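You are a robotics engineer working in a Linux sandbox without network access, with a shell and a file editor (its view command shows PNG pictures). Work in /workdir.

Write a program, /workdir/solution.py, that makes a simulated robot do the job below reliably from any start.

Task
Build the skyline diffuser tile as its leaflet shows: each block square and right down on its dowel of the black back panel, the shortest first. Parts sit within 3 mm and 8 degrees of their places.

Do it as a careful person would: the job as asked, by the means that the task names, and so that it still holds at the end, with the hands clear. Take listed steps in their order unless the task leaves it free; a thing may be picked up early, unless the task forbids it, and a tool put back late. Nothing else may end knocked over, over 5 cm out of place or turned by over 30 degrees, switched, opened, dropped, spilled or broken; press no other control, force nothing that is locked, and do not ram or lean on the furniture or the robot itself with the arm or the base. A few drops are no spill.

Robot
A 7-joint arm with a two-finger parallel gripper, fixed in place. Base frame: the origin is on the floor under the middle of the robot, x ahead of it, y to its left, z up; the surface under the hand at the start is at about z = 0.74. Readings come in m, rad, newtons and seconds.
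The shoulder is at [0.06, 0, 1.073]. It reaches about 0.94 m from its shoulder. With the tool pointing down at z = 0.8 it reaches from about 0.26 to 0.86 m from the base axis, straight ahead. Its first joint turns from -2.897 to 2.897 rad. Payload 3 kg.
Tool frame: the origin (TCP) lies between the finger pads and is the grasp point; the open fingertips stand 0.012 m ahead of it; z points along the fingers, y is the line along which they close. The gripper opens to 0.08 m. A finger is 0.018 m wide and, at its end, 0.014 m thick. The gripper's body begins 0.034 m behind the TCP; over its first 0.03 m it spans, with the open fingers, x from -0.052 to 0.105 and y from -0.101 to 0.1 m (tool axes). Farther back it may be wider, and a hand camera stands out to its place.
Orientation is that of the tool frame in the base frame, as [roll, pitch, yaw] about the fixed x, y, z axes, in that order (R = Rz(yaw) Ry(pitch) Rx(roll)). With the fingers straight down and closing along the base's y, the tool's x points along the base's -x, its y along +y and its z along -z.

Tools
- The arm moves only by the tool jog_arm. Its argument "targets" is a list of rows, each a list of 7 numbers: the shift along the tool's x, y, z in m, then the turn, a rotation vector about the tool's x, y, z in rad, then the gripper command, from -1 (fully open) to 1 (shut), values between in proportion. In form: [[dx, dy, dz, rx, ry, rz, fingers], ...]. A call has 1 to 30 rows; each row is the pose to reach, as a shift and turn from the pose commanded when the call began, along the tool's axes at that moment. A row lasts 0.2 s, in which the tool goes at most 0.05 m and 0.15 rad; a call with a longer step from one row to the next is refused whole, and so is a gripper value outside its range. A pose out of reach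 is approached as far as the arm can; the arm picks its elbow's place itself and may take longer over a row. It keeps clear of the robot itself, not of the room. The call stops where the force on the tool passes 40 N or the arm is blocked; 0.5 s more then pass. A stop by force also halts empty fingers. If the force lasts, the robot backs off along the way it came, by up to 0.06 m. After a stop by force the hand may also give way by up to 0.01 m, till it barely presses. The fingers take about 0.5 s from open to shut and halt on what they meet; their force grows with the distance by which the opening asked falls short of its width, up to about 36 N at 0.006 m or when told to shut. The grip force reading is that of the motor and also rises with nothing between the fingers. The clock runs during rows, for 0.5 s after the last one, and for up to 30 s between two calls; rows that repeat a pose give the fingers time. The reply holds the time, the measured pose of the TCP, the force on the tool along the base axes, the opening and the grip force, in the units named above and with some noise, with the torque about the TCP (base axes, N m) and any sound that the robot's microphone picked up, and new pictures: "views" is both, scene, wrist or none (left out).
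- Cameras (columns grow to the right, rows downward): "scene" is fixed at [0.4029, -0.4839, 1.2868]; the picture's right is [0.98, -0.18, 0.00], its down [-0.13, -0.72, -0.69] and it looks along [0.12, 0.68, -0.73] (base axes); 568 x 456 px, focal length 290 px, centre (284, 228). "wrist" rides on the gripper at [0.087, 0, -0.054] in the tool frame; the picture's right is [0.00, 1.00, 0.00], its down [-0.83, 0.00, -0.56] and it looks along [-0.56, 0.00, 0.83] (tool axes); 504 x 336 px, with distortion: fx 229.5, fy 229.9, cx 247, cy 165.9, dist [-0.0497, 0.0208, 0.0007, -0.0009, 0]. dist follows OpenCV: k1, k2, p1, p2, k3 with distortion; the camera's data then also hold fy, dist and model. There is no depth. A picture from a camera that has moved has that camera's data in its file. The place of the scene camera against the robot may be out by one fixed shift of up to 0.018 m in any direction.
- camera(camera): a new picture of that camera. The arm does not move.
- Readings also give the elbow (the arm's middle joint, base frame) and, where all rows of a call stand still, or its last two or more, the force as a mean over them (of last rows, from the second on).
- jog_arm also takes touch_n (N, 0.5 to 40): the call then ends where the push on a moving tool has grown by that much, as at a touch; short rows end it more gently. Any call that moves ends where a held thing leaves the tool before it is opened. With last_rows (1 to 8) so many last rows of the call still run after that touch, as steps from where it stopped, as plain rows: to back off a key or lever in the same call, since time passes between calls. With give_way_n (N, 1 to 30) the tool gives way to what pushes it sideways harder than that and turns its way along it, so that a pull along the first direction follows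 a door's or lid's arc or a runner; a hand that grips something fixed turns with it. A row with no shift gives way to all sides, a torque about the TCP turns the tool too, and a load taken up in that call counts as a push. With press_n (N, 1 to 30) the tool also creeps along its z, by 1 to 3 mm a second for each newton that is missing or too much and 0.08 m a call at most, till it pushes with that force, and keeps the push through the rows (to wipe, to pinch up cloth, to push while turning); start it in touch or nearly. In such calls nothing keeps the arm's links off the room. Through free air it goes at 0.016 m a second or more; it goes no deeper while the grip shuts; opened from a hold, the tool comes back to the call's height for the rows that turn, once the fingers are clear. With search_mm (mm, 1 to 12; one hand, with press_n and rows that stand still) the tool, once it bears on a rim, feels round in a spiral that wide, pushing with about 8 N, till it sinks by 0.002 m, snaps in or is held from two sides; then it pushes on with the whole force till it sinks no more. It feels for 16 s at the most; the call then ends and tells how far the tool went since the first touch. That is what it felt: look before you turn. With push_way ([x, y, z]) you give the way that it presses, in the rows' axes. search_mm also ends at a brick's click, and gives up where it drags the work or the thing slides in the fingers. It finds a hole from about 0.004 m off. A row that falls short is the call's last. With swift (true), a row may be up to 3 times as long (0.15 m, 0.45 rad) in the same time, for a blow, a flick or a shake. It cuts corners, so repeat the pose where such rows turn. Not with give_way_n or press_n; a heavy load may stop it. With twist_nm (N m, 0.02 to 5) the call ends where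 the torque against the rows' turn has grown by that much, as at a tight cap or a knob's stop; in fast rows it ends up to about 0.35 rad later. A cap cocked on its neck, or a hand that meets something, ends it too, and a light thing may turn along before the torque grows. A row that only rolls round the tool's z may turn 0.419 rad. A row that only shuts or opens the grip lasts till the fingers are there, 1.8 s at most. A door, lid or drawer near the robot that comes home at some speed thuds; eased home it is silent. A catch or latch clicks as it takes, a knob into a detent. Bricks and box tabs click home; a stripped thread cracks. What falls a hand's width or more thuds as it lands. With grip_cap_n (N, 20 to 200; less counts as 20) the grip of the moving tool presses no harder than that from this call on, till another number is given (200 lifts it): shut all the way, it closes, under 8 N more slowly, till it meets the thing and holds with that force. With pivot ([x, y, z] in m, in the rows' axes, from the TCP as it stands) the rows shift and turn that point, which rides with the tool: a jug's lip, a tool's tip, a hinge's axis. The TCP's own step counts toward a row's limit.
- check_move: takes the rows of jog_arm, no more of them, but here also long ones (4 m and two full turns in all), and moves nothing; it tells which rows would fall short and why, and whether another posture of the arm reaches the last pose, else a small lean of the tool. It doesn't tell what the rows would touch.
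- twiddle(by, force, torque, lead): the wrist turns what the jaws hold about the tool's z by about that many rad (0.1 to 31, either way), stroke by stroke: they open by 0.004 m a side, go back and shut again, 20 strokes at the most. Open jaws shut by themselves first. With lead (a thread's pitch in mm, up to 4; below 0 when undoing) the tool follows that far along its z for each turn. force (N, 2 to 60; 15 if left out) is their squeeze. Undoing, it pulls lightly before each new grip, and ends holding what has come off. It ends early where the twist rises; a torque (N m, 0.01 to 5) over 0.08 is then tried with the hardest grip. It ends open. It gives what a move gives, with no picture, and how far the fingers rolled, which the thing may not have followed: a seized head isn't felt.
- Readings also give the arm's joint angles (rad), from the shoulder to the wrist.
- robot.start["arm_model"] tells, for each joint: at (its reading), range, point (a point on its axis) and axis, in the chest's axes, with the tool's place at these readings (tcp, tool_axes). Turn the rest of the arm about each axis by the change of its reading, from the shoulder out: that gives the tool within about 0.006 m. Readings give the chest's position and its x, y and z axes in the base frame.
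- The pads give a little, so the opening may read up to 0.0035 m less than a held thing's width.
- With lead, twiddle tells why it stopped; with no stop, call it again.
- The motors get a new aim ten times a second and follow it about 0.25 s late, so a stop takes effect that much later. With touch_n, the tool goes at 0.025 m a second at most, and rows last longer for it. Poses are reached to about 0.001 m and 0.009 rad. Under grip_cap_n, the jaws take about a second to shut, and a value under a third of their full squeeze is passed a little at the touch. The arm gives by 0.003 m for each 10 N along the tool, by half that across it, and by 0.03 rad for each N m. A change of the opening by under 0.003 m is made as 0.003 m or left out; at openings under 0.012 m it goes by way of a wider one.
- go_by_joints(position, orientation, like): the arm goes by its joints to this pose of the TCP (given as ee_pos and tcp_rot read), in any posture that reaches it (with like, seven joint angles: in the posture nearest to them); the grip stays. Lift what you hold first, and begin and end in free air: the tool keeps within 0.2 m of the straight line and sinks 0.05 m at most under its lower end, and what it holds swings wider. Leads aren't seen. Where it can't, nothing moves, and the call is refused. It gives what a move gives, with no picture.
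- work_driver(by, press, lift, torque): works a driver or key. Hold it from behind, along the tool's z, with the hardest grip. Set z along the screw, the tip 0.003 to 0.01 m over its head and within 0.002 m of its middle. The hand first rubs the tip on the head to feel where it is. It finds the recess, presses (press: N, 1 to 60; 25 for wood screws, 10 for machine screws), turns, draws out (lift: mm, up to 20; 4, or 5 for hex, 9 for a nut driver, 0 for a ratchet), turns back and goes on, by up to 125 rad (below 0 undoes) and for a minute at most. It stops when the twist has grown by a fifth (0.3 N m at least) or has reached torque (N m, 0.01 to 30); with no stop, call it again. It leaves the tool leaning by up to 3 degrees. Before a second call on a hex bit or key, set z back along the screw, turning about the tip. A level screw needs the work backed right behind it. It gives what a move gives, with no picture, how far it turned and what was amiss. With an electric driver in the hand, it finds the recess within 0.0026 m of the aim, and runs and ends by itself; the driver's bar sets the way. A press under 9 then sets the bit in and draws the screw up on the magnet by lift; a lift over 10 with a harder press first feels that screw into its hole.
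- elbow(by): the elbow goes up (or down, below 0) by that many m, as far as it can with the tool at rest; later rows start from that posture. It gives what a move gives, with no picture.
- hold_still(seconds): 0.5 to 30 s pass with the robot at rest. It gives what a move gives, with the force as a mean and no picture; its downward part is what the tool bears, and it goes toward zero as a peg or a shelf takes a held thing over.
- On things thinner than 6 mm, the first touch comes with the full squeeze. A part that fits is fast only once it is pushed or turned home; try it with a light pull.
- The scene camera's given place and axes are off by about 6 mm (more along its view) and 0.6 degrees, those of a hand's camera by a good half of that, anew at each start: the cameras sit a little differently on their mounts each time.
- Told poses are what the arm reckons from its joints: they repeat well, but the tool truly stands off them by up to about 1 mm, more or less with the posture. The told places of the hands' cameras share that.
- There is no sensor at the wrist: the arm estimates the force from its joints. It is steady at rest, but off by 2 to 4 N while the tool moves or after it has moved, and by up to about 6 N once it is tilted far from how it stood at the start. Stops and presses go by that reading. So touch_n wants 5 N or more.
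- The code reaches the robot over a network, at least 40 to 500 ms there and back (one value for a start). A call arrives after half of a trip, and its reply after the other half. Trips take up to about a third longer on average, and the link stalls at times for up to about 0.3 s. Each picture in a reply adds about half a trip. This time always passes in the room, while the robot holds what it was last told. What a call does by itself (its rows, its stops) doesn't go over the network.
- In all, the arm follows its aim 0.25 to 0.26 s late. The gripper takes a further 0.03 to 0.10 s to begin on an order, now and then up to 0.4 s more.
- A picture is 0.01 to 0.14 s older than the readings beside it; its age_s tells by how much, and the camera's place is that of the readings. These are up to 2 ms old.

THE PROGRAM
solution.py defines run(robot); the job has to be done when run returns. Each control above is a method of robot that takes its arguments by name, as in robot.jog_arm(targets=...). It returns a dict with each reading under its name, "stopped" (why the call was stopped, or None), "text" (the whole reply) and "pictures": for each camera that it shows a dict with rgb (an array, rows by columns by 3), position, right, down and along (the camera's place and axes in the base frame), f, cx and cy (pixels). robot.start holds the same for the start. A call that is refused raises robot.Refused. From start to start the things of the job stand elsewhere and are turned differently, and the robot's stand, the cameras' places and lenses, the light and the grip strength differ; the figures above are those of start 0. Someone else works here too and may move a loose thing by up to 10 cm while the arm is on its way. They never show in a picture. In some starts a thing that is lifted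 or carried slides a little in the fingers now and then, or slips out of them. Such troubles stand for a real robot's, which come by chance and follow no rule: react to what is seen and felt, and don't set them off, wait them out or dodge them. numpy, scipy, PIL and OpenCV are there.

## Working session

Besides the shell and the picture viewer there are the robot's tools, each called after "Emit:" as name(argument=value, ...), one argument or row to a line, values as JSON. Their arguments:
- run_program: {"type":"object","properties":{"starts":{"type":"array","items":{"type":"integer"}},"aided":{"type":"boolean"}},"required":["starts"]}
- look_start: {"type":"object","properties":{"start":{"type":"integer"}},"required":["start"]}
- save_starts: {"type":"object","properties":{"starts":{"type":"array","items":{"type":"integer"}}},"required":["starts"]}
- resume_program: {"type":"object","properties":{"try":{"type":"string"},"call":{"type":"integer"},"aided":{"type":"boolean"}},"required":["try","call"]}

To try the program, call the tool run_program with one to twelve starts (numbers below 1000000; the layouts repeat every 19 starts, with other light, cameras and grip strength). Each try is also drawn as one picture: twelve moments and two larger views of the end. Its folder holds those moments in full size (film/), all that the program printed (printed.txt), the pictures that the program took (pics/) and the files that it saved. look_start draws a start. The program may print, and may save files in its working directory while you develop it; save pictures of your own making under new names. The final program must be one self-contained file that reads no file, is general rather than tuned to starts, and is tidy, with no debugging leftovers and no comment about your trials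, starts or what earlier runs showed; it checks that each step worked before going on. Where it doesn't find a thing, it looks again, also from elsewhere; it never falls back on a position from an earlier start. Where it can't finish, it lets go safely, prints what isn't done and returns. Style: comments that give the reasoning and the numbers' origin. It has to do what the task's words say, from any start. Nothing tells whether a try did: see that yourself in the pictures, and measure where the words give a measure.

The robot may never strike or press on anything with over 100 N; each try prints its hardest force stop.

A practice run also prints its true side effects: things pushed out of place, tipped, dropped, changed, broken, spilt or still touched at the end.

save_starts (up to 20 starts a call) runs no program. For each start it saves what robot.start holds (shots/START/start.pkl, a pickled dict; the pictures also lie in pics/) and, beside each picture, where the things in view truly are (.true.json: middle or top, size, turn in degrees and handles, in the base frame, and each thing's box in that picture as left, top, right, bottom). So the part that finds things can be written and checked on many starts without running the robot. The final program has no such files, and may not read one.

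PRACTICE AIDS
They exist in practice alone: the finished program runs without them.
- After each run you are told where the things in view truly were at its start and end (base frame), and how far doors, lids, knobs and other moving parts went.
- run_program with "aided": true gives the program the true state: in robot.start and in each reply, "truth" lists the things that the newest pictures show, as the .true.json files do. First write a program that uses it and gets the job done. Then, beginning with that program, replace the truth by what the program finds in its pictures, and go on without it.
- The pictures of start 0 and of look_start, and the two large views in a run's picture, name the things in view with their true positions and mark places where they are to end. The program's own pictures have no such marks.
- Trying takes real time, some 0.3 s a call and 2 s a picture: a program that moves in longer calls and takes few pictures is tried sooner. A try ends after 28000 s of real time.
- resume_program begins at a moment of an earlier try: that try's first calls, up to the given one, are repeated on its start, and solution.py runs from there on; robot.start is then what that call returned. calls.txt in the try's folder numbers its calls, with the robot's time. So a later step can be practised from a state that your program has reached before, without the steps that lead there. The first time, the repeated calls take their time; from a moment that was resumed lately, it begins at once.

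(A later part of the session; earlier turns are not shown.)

Emit:
run_program(
  starts=[4004,4005,4006,4007,4008,4009,4010,4011,4012,4013,4014,4015],
)

```text
start 4004: the program ran to its end; ended at 650 s after 367 calls; force stops 0; side effects: none; picture: runs/028_start4004/film.png
truly, at the start (base frame, m): white diffuser block middle [0.398, 0.669, 0.754], turned 12.0 degrees; white diffuser block middle [0.341, 0.333, 0.754], turned 169.0 degrees; orange diffuser block middle [0.692, 0.285, 0.762], turned -140.0 degrees; orange diffuser block middle [0.255, 0.379, 0.762], turned -70.0 degrees; teal diffuser block middle [0.298, 0.68, 0.769], turned -179.0 degrees; teal diffuser block middle [0.43, 0.232, 0.769], turned -123.0 degrees; grey diffuser block middle [0.566, 0.378, 0.777], turned -48.0 degrees; grey diffuser block middle [0.194, 0.34, 0.777], turned -80.0 degrees; brown diffuser block middle [0.545, 0.301, 0.784], turned 106.0 degrees; brown diffuser block middle [0.183, 0.535, 0.784], turned -25.0 degrees; diffuser leaflet middle [0.654, 0.626, 0.873], turned -45.0 degrees
truly, at the end (base frame, m): white diffuser block middle [0.407, 0.456, 0.766], turned 135.0 degrees; white diffuser block middle [0.32, 0.485, 0.766], turned -45.0 degrees; orange diffuser block middle [0.349, 0.456, 0.774], turned -45.0 degrees; orange diffuser block middle [0.436, 0.428, 0.774], turned 45.0 degrees; teal diffuser block middle [0.348, 0.514, 0.781], turned 135.0 degrees; teal diffuser block middle [0.408, 0.399, 0.781], turned 45.0 degrees; grey diffuser block middle [0.378, 0.427, 0.789], turned 45.0 degrees; grey diffuser block middle [0.464, 0.399, 0.789], turned -135.0 degrees; brown diffuser block middle [0.436, 0.369, 0.796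], turned 135.0 degrees; brown diffuser block middle [0.378, 0.485, 0.796], turned -135.0 degrees; diffuser leaflet middle [0.654, 0.626, 0.873], turned -45.0 degrees
Looking again: the teal block is not where it was.
10 of 10 blocks are on their dowels.

start 4005: the program ran to its end; ended at 487 s after 288 calls; force stops 0; side effects: none; picture: runs/028_start4005/film.png
truly, at the start (base frame, m): white diffuser block middle [0.147, 0.674, 0.754], turned -131.0 degrees; white diffuser block middle [0.298, 0.389, 0.754], turned -50.0 degrees; orange diffuser block middle [0.548, 0.254, 0.762], turned 1.0 degrees; orange diffuser block middle [0.209, 0.492, 0.762], turned -76.0 degrees; teal diffuser block middle [0.256, 0.751, 0.769], turned 176.0 degrees; teal diffuser block middle [0.287, 0.267, 0.769], turned -11.0 degrees; grey diffuser block middle [0.593, 0.354, 0.777], turned -14.0 degrees; grey diffuser block middle [0.11, 0.408, 0.777], turned 133.0 degrees; brown diffuser block middle [0.432, 0.329, 0.784], turned -93.0 degrees; brown diffuser block middle [0.033, 0.53, 0.784], turned -25.0 degrees; diffuser leaflet middle [0.505, 0.635, 0.873], turned -43.0 degrees; red scrap tray middle [0.52, 0.088, 0.752], turned -45.0 degrees
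truly, at the end (base frame, m): white diffuser block middle [0.336, 0.527, 0.766], turned 135.0 degrees; white diffuser block middle [0.249, 0.555, 0.766], turned -45.0 degrees; orange diffuser block middle [0.365, 0.498, 0.774], turned 45.0 degrees; orange diffuser block middle [0.278, 0.527, 0.774], turned 44.0 degrees; teal diffuser block middle [0.278, 0.585, 0.781], turned -135.0 degrees; teal diffuser block middle [0.336, 0.468, 0.781], turned -45.0 degrees; grey diffuser block middle [0.394, 0.469, 0.789], turned -45.0 degrees; grey diffuser block middle [0.308, 0.498, 0.789], turned 45.0 degrees; brown diffuser block middle [0.365, 0.439, 0.796], turned -135.0 degrees; brown diffuser block middle [0.307, 0.556, 0.796], turned -45.0 degrees; diffuser leaflet middle [0.505, 0.635, 0.873], turned -43.0 degrees
10 of 10 blocks are on their dowels.

start 4006: the program ran to its end; ended at 589 s after 316 calls; force stops 1, the hardest at 40 N; side effects: none; picture: runs/028_start4006/film.png
truly, at the start (base frame, m): white diffuser block middle [0.682, 0.187, 0.754], turned -51.0 degrees; white diffuser block middle [0.375, -0.021, 0.754], turned 159.0 degrees; orange diffuser block middle [0.433, -0.273, 0.762], turned -76.0 degrees; orange diffuser block middle [0.42, -0.09, 0.762], turned 175.0 degrees; teal diffuser block middle [0.552, 0.144, 0.769], turned -173.0 degrees; teal diffuser block middle [0.459, -0.183, 0.769], turned 151.0 degrees; grey diffuser block middle [0.644, -0.256, 0.777], turned -29.0 degrees; grey diffuser block middle [0.355, 0.17, 0.777], turned 155.0 degrees; brown diffuser block middle [0.583, -0.162, 0.784], turned -135.0 degrees; brown diffuser block middle [0.473, 0.166, 0.784], turned -61.0 degrees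; diffuser leaflet middle [0.823, -0.086, 0.873], turned -99.0 degrees; red scrap tray middle [0.38, -0.455, 0.752], turned -90.0 degrees
truly, at the end (base frame, m): white diffuser block middle [0.519, 0.067, 0.766], turned 90.0 degrees; white diffuser block middle [0.561, -0.015, 0.766], turned 90.0 degrees; orange diffuser block middle [0.519, 0.026, 0.774], turned 90.0 degrees; orange diffuser block middle [0.561, -0.056, 0.774], turned 90.0 degrees; teal diffuser block middle [0.56, 0.067, 0.781], turned 180.0 degrees; teal diffuser block middle [0.519, -0.057, 0.781], turned 180.0 degrees; grey diffuser block middle [0.56, -0.097, 0.789], turned -90.0 degrees; grey diffuser block middle [0.52, -0.015, 0.789], turned 89.0 degrees; brown diffuser block middle [0.56, 0.025, 0.796], turned -90.0 degrees; brown diffuser block middle [0.519, -0.098, 0.796], turned -90.0 degrees; diffuser leaflet middle [0.823, -0.086, 0.873], turned -99.0 degrees
Looking again: the white block is not where it was.
10 of 10 blocks are on their dowels.

start 4007: the program ran to its end; ended at 966 s after 549 calls; force stops 0; side effects: none; picture: runs/028_start4007/film.png
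truly, at the start (base frame, m): white diffuser block middle [0.634, 0.284, 0.754], turned 118.0 degrees; white diffuser block middle [0.343, -0.013, 0.754], turned -94.0 degrees; orange diffuser block middle [0.4, -0.121, 0.762], turned -21.0 degrees; orange diffuser block middle [0.383, 0.153, 0.762], turned -94.0 degrees; teal diffuser block middle [0.696, 0.368, 0.769], turned -138.0 degrees; teal diffuser block middle [0.421, 0.068, 0.769], turned -75.0 degrees; grey diffuser block middle [0.544, -0.103, 0.777], turned 159.0 degrees; grey diffuser block middle [0.353, 0.307, 0.777], turned -44.0 degrees; brown diffuser block middle [0.661, 0.031, 0.784], turned -156.0 degrees; brown diffuser block middle [0.443, 0.261, 0.784], turned 178.0 degrees
truly, at the end (base frame, m): white diffuser block middle [0.519, 0.217, 0.766], turned -90.0 degrees; white diffuser block middle [0.561, 0.136, 0.766], turned -1.0 degrees; orange diffuser block middle [0.561, 0.093, 0.774], turned -1.0 degrees; orange diffuser block middle [0.519, 0.175, 0.774], turned 0.0 degrees; teal diffuser block middle [0.56, 0.217, 0.781], turned -90.0 degrees; teal diffuser block middle [0.519, 0.093, 0.781], turned -90.0 degrees; grey diffuser block middle [0.52, 0.135, 0.789], turned -90.0 degrees; grey diffuser block middle [0.56, 0.053, 0.789], turned -90.0 degrees; brown diffuser block middle [0.56, 0.177, 0.796], turned 180.0 degrees; brown diffuser block middle [0.519, 0.052, 0.796], turned 180.0 degrees; diffuser leaflet middle [0.827, 0.089, 0.873], turned -97.0 degrees; red scrap tray middle [0.38, -0.305, 0.752], turned -90.0 degrees
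Looking again: the block slipped out of the fingers.
Looking again: a block near the hand has been moved.
Looking again: the block slipped out of the fingers.
10 of 10 blocks are on their dowels.

start 4008: the program ran to its end; ended at 526 s after 324 calls; force stops 0; side effects: none; picture: runs/028_start4008/film.png
truly, at the start (base frame, m): white diffuser block middle [0.569, 0.242, 0.754], turned -120.0 degrees; white diffuser block middle [0.313, 0.028, 0.754], turned 61.0 degrees; orange diffuser block middle [0.62, -0.309, 0.762], turned -90.0 degrees; orange diffuser block middle [0.4, 0.051, 0.762], turned 20.0 degrees; teal diffuser block middle [0.66, 0.197, 0.769], turned -60.0 degrees; teal diffuser block middle [0.461, -0.127, 0.769], turned 131.0 degrees; grey diffuser block middle [0.681, -0.241, 0.777], turned 3.0 degrees; grey diffuser block middle [0.324, 0.137, 0.777], turned -123.0 degrees; brown diffuser block middle [0.626, -0.153, 0.784], turned -115.0 degrees; brown diffuser block middle [0.432, 0.19, 0.784], turned -34.0 degrees
truly, at the end (base frame, m): white diffuser block middle [0.519, 0.117, 0.766], turned 180.0 degrees; white diffuser block middle [0.561, 0.035, 0.766], turned 0.0 degrees; orange diffuser block middle [0.561, -0.006, 0.774], turned -180.0 degrees; orange diffuser block middle [0.519, 0.076, 0.774], turned -180.0 degrees; teal diffuser block middle [0.56, 0.117, 0.781], turned -180.0 degrees; teal diffuser block middle [0.52, -0.006, 0.781], turned -180.0 degrees; grey diffuser block middle [0.56, -0.048, 0.789], turned 90.0 degrees; grey diffuser block middle [0.52, 0.035, 0.789], turned 92.0 degrees; brown diffuser block middle [0.56, 0.075, 0.796], turned -90.0 degrees; brown diffuser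 block middle [0.519, -0.047, 0.796], turned -90.0 degrees; diffuser leaflet middle [0.81, 0.026, 0.873], turned -89.0 degrees; red scrap tray middle [0.38, -0.405, 0.752], turned -90.0 degrees
10 of 10 blocks are on their dowels.

start 4009: the program ran to its end; ended at 457 s after 282 calls; force stops 0; side effects: none; picture: runs/028_start4009/film.png
truly, at the start (base frame, m): white diffuser block middle [0.758, 0.208, 0.754], turned 62.0 degrees; white diffuser block middle [0.557, -0.037, 0.754], turned -110.0 degrees; orange diffuser block middle [0.746, -0.25, 0.762], turned -167.0 degrees; orange diffuser block middle [0.556, 0.072, 0.762], turned -110.0 degrees; teal diffuser block middle [0.778, 0.105, 0.769], turned 23.0 degrees; teal diffuser block middle [0.584, -0.163, 0.769], turned -101.0 degrees; grey diffuser block middle [0.677, -0.327, 0.777], turned -84.0 degrees; grey diffuser block middle [0.498, 0.185, 0.777], turned 53.0 degrees; brown diffuser block middle [0.824, -0.144, 0.784], turned 94.0 degrees; brown diffuser block middle [0.619, 0.168, 0.784], turned -155.0 degrees; red scrap tray middle [0.53, -0.455, 0.752], turned -90.0 degrees
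truly, at the end (base frame, m): white diffuser block middle [0.711, -0.015, 0.766], turned -90.0 degrees; white diffuser block middle [0.669, 0.066, 0.766], turned -90.0 degrees; orange diffuser block middle [0.669, 0.026, 0.774], turned -90.0 degrees; orange diffuser block middle [0.711, -0.055, 0.774], turned 90.0 degrees; teal diffuser block middle [0.71, 0.068, 0.781], turned 0.0 degrees; teal diffuser block middle [0.669, -0.056, 0.781], turned -90.0 degrees; grey diffuser block middle [0.67, -0.015, 0.789], turned 179.0 degrees; grey diffuser block middle [0.71, -0.096, 0.789], turned 90.0 degrees; brown diffuser block middle [0.71, 0.026, 0.796], turned 90.0 degrees; brown diffuser block middle [0.669, -0.096, 0.796], turned -90.0 degrees; diffuser leaflet middle [1.004, -0.015, 0.873], turned -90.0 degrees
10 of 10 blocks are on their dowels.

start 4010: the program ran to its end; ended at 497 s after 292 calls; force stops 0; side effects: none; picture: runs/028_start4010/film.png
truly, at the start (base frame, m): white diffuser block middle [0.618, 0.236, 0.754], turned 72.0 degrees; white diffuser block middle [0.38, -0.104, 0.754], turned -16.0 degrees; orange diffuser block middle [0.54, -0.351, 0.762], turned 112.0 degrees; orange diffuser block middle [0.418, 0.071, 0.762], turned -112.0 degrees; teal diffuser block middle [0.693, 0.172, 0.769], turned -64.0 degrees; teal diffuser block middle [0.459, -0.228, 0.769], turned -39.0 degrees; grey diffuser block middle [0.635, -0.278, 0.777], turned 134.0 degrees; grey diffuser block middle [0.503, 0.168, 0.777], turned -61.0 degrees; brown diffuser block middle [0.701, -0.14, 0.784], turned -39.0 degrees; brown diffuser block middle [0.404, 0.174, 0.784], turned -114.0 degrees; red scrap tray middle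 [0.38, -0.455, 0.752], turned -90.0 degrees; microphone capsule middle [0.59, -0.495, 0.753], turned -90.0 degrees; microphone sleeve middle [0.59, -0.575, 0.77], turned -90.0 degrees
truly, at the end (base frame, m): white diffuser block middle [0.561, -0.015, 0.766], turned 0.0 degrees; white diffuser block middle [0.519, 0.066, 0.766], turned 90.0 degrees; orange diffuser block middle [0.519, 0.026, 0.774], turned -180.0 degrees; orange diffuser block middle [0.561, -0.056, 0.774], turned 90.0 degrees; teal diffuser block middle [0.56, 0.067, 0.781], turned -90.0 degrees; teal diffuser block middle [0.52, -0.056, 0.781], turned 0.0 degrees; grey diffuser block middle [0.52, -0.015, 0.789], turned 91.0 degrees; grey diffuser block middle [0.561, -0.097, 0.789], turned -90.0 degrees; brown diffuser block middle [0.56, 0.026, 0.796], turned 0.0 degrees; brown diffuser block middle [0.519, -0.097, 0.796], turned -180.0 degrees; diffuser leaflet middle [0.854, -0.015, 0.873], turned -90.0 degrees
10 of 10 blocks are on their dowels.

start 4011: the program ran to its end; ended at 470 s after 285 calls; force stops 0; side effects: none; picture: runs/028_start4011/film.png
truly, at the start (base frame, m): white diffuser block middle [0.298, 0.552, 0.754], turned -120.0 degrees; white diffuser block middle [0.391, 0.29, 0.754], turned -2.0 degrees; orange diffuser block middle [0.671, 0.141, 0.762], turned -19.0 degrees; orange diffuser block middle [0.287, 0.289, 0.762], turned 130.0 degrees; teal diffuser block middle [0.401, 0.605, 0.769], turned -90.0 degrees; teal diffuser block middle [0.423, 0.201, 0.769], turned -49.0 degrees; grey diffuser block middle [0.67, 0.354, 0.777], turned -17.0 degrees; grey diffuser block middle [0.205, 0.3, 0.777], turned -65.0 degrees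; brown diffuser block middle [0.601, 0.414, 0.784], turned 150.0 degrees; brown diffuser block middle [0.312, 0.383, 0.784], turned 32.0 degrees
truly, at the end (base frame, m): white diffuser block middle [0.442, 0.421, 0.766], turned 135.0 degrees; white diffuser block middle [0.356, 0.45, 0.766], turned 135.0 degrees; orange diffuser block middle [0.384, 0.42, 0.774], turned 45.0 degrees; orange diffuser block middle [0.472, 0.392, 0.774], turned -135.0 degrees; teal diffuser block middle [0.384, 0.479, 0.781], turned -45.0 degrees; teal diffuser block middle [0.442, 0.363, 0.781], turned -45.0 degrees; grey diffuser block middle [0.414, 0.392, 0.789], turned 45.0 degrees; grey diffuser block middle [0.5, 0.363, 0.789], turned -45.0 degrees; brown diffuser block middle [0.47, 0.334, 0.796], turned 135.0 degrees; brown diffuser block middle [0.413, 0.45, 0.796], turned 45.0 degrees; diffuser leaflet middle [0.703, 0.584, 0.873], turned -44.0 degrees
10 of 10 blocks are on their dowels.

start 4012: the program ran to its end; ended at 533 s after 329 calls; force stops 0; side effects: none; picture: runs/028_start4012/film.png
truly, at the start (base frame, m): white diffuser block middle [0.566, 0.321, 0.754], turned 24.0 degrees; white diffuser block middle [0.438, 0.16, 0.754], turned 101.0 degrees; orange diffuser block middle [0.483, -0.061, 0.762], turned 172.0 degrees; orange diffuser block middle [0.375, 0.137, 0.762], turned -85.0 degrees; teal diffuser block middle [0.65, 0.366, 0.769], turned -65.0 degrees; teal diffuser block middle [0.461, 0.023, 0.769], turned -108.0 degrees; grey diffuser block middle [0.65, -0.072, 0.777], turned -95.0 degrees; grey diffuser block middle [0.354, 0.218, 0.777], turned -36.0 degrees; brown diffuser block middle [0.556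, -0.061, 0.784], turned 97.0 degrees; brown diffuser block middle [0.382, 0.338, 0.784], turned 148.0 degrees
truly, at the end (base frame, m): white diffuser block middle [0.519, 0.216, 0.766], turned 90.0 degrees; white diffuser block middle [0.56, 0.134, 0.766], turned 180.0 degrees; orange diffuser block middle [0.561, 0.093, 0.774], turned -90.0 degrees; orange diffuser block middle [0.519, 0.176, 0.774], turned -90.0 degrees; teal diffuser block middle [0.56, 0.216, 0.781], turned -180.0 degrees; teal diffuser block middle [0.519, 0.094, 0.781], turned -90.0 degrees; grey diffuser block middle [0.52, 0.134, 0.789], turned 0.0 degrees; grey diffuser block middle [0.561, 0.052, 0.789], turned -90.0 degrees; brown diffuser block middle [0.519, 0.053, 0.796], turned 90.0 degrees; brown diffuser block middle [0.56, 0.176, 0.796], turned 90.0 degrees; diffuser leaflet middle [0.822, 0.115, 0.873], turned -95.0 degrees
10 of 10 blocks are on their dowels.

start 4013: the program ran to its end; ended at 662 s after 367 calls; force stops 0; side effects: none; picture: runs/028_start4013/film.png
truly, at the start (base frame, m): white diffuser block middle [0.63, 0.247, 0.754], turned 1.0 degrees; white diffuser block middle [0.432, 0.099, 0.754], turned -88.0 degrees; orange diffuser block middle [0.712, -0.107, 0.762], turned -12.0 degrees; orange diffuser block middle [0.413, 0.176, 0.762], turned -112.0 degrees; teal diffuser block middle [0.712, 0.176, 0.769], turned -30.0 degrees; teal diffuser block middle [0.44, -0.062, 0.769], turned -97.0 degrees; grey diffuser block middle [0.537, -0.14, 0.777], turned -70.0 degrees; grey diffuser block middle [0.359, 0.107, 0.777], turned -102.0 degrees; brown diffuser block middle [0.668, -0.039, 0.784], turned -104.0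 degrees; brown diffuser block middle [0.508, 0.228, 0.784], turned 52.0 degrees
truly, at the end (base frame, m): white diffuser block middle [0.52, 0.166, 0.766], turned 90.0 degrees; white diffuser block middle [0.561, 0.085, 0.766], turned 0.0 degrees; orange diffuser block middle [0.561, 0.044, 0.774], turned -180.0 degrees; orange diffuser block middle [0.519, 0.125, 0.774], turned -90.0 degrees; teal diffuser block middle [0.561, 0.168, 0.781], turned -90.0 degrees; teal diffuser block middle [0.519, 0.044, 0.781], turned 180.0 degrees; grey diffuser block middle [0.52, 0.084, 0.789], turned 89.0 degrees; grey diffuser block middle [0.56, 0.004, 0.789], turned -90.0 degrees; brown diffuser block middle [0.519, 0.003, 0.796], turned -90.0 degrees; brown diffuser block middle [0.56, 0.125, 0.796], turned 0.0 degrees; diffuser leaflet middle [0.86, 0.147, 0.873], turned -91.0 degrees
10 of 10 blocks are on their dowels.

start 4014: the program ran to its end; ended at 512 s after 293 calls; force stops 0; side effects: none; picture: runs/028_start4014/film.png
truly, at the start (base frame, m): white diffuser block middle [0.552, 0.223, 0.754], turned -110.0 degrees; white diffuser block middle [0.313, -0.106, 0.754], turned -100.0 degrees; orange diffuser block middle [0.475, -0.304, 0.762], turned 123.0 degrees; orange diffuser block middle [0.402, 0.087, 0.762], turned -73.0 degrees; teal diffuser block middle [0.612, 0.144, 0.769], turned -85.0 degrees; teal diffuser block middle [0.466, -0.187, 0.769], turned -54.0 degrees; grey diffuser block middle [0.665, -0.211, 0.777], turned 17.0 degrees; grey diffuser block middle [0.334, 0.187, 0.777], turned 100.0 degrees; brown diffuser block middle [0.573, -0.222, 0.784], turned 64.0 degrees; brown diffuser block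 middle [0.436, 0.171, 0.784], turned 123.0 degrees; red scrap tray middle [0.38, -0.455, 0.752], turned -90.0 degrees; microphone capsule middle [0.59, -0.495, 0.753], turned -90.0 degrees
truly, at the end (base frame, m): white diffuser block middle [0.519, 0.067, 0.766], turned -90.0 degrees; white diffuser block middle [0.561, -0.014, 0.766], turned -180.0 degrees; orange diffuser block middle [0.519, 0.027, 0.774], turned 180.0 degrees; orange diffuser block middle [0.561, -0.056, 0.774], turned -90.0 degrees; teal diffuser block middle [0.519, -0.055, 0.781], turned -90.0 degrees; teal diffuser block middle [0.56, 0.067, 0.781], turned 0.0 degrees; grey diffuser block middle [0.519, -0.014, 0.789], turned -89.0 degrees; grey diffuser block middle [0.561, -0.096, 0.789], turned 90.0 degrees; brown diffuser block middle [0.519, -0.097, 0.796], turned 90.0 degrees; brown diffuser block middle [0.56, 0.027, 0.796], turned 180.0 degrees; diffuser leaflet middle [0.853, 0.053, 0.873], turned -90.0 degrees
10 of 10 blocks are on their dowels.

start 4015: the program ran to its end; ended at 451 s after 282 calls; force stops 0; side effects: none; picture: runs/028_start4015/film.png
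truly, at the start (base frame, m): white diffuser block middle [0.332, 0.657, 0.754], turned -55.0 degrees; white diffuser block middle [0.436, 0.331, 0.754], turned 3.0 degrees; orange diffuser block middle [0.58, 0.199, 0.762], turned -100.0 degrees; orange diffuser block middle [0.287, 0.478, 0.762], turned -25.0 degrees; teal diffuser block middle [0.447, 0.646, 0.769], turned -48.0 degrees; teal diffuser block middle [0.301, 0.344, 0.769], turned -58.0 degrees; grey diffuser block middle [0.619, 0.35, 0.777], turned -99.0 degrees; grey diffuser block middle [0.242, 0.399, 0.777], turned 97.0 degrees; brown diffuser block middle [0.638, 0.438, 0.784], turned 121.0 degrees; brown diffuser block middle [0.192, 0.521, 0.784], turned -101.0 degrees; red scrap tray middle [0.626, 0.053, 0.752], turned -45.0 degrees; microphone capsule middle [0.803, 0.173, 0.753], turned -45.0 degrees
truly, at the end (base frame, m): white diffuser block middle [0.355, 0.521, 0.766], turned -135.0 degrees; white diffuser block middle [0.443, 0.492, 0.766], turned -45.0 degrees; orange diffuser block middle [0.385, 0.491, 0.774], turned -45.0 degrees; orange diffuser block middle [0.472, 0.463, 0.774], turned -45.0 degrees; teal diffuser block middle [0.443, 0.433, 0.781], turned -45.0 degrees; teal diffuser block middle [0.384, 0.55, 0.781], turned -45.0 degrees; grey diffuser block middle [0.414, 0.462, 0.789], turned -45.0 degrees; grey diffuser block middle [0.501, 0.434, 0.789], turned -135.0 degrees; brown diffuser block middle [0.471, 0.405, 0.796], turned 135.0 degrees; brown diffuser block middle [0.413, 0.521, 0.796], turned -45.0 degrees; diffuser leaflet middle [0.69, 0.657, 0.873], turned -45.0 degrees
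10 of 10 blocks are on their dowels.
```

```bash
cd /workdir; md5sum solution.py; wc -l solution.py; ls runs | tail -15; for s in 4004 4006 4007; do echo "== $s"; cat runs/028_start$s/printed.txt; ls runs/028_start$s; done
```

```text
b97917914521071284c447e8e9b3abd8  solution.py
2012 solution.py
027_start3032
027_start3033
027_start3034
028_start4004
028_start4005
028_start4006
028_start4007
028_start4008
028_start4009
028_start4010
028_start4011
028_start4012
028_start4013
028_start4014
028_start4015
== 4004
Looking again: the teal block is not where it was.
10 of 10 blocks are on their dowels.
calls.txt
film
film.png
pics
printed.txt
solution.py
== 4006
Looking again: the white block is not where it was.
10 of 10 blocks are on their dowels.
calls.txt
film
film.png
pics
printed.txt
solution.py
== 4007
Looking again: the block slipped out of the fingers.
Looking again: a block near the hand has been moved.
Looking again: the block slipped out of the fingers.
10 of 10 blocks are on their dowels.
calls.txt
film
film.png
pics
printed.txt
solution.py
```

```bash
cd /workdir; grep -n -i "stop" runs/028_start4006/calls.txt | head -40; wc -l runs/028_start4006/calls.txt; head -5 runs/028_start4006/calls.txt
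```

```text
316 runs/028_start4006/calls.txt
1 1.9 s jog_arm
2 2.2 s check_move
3 4.8 s jog_arm
4 5.0 s camera
5 5.9 s check_move
```

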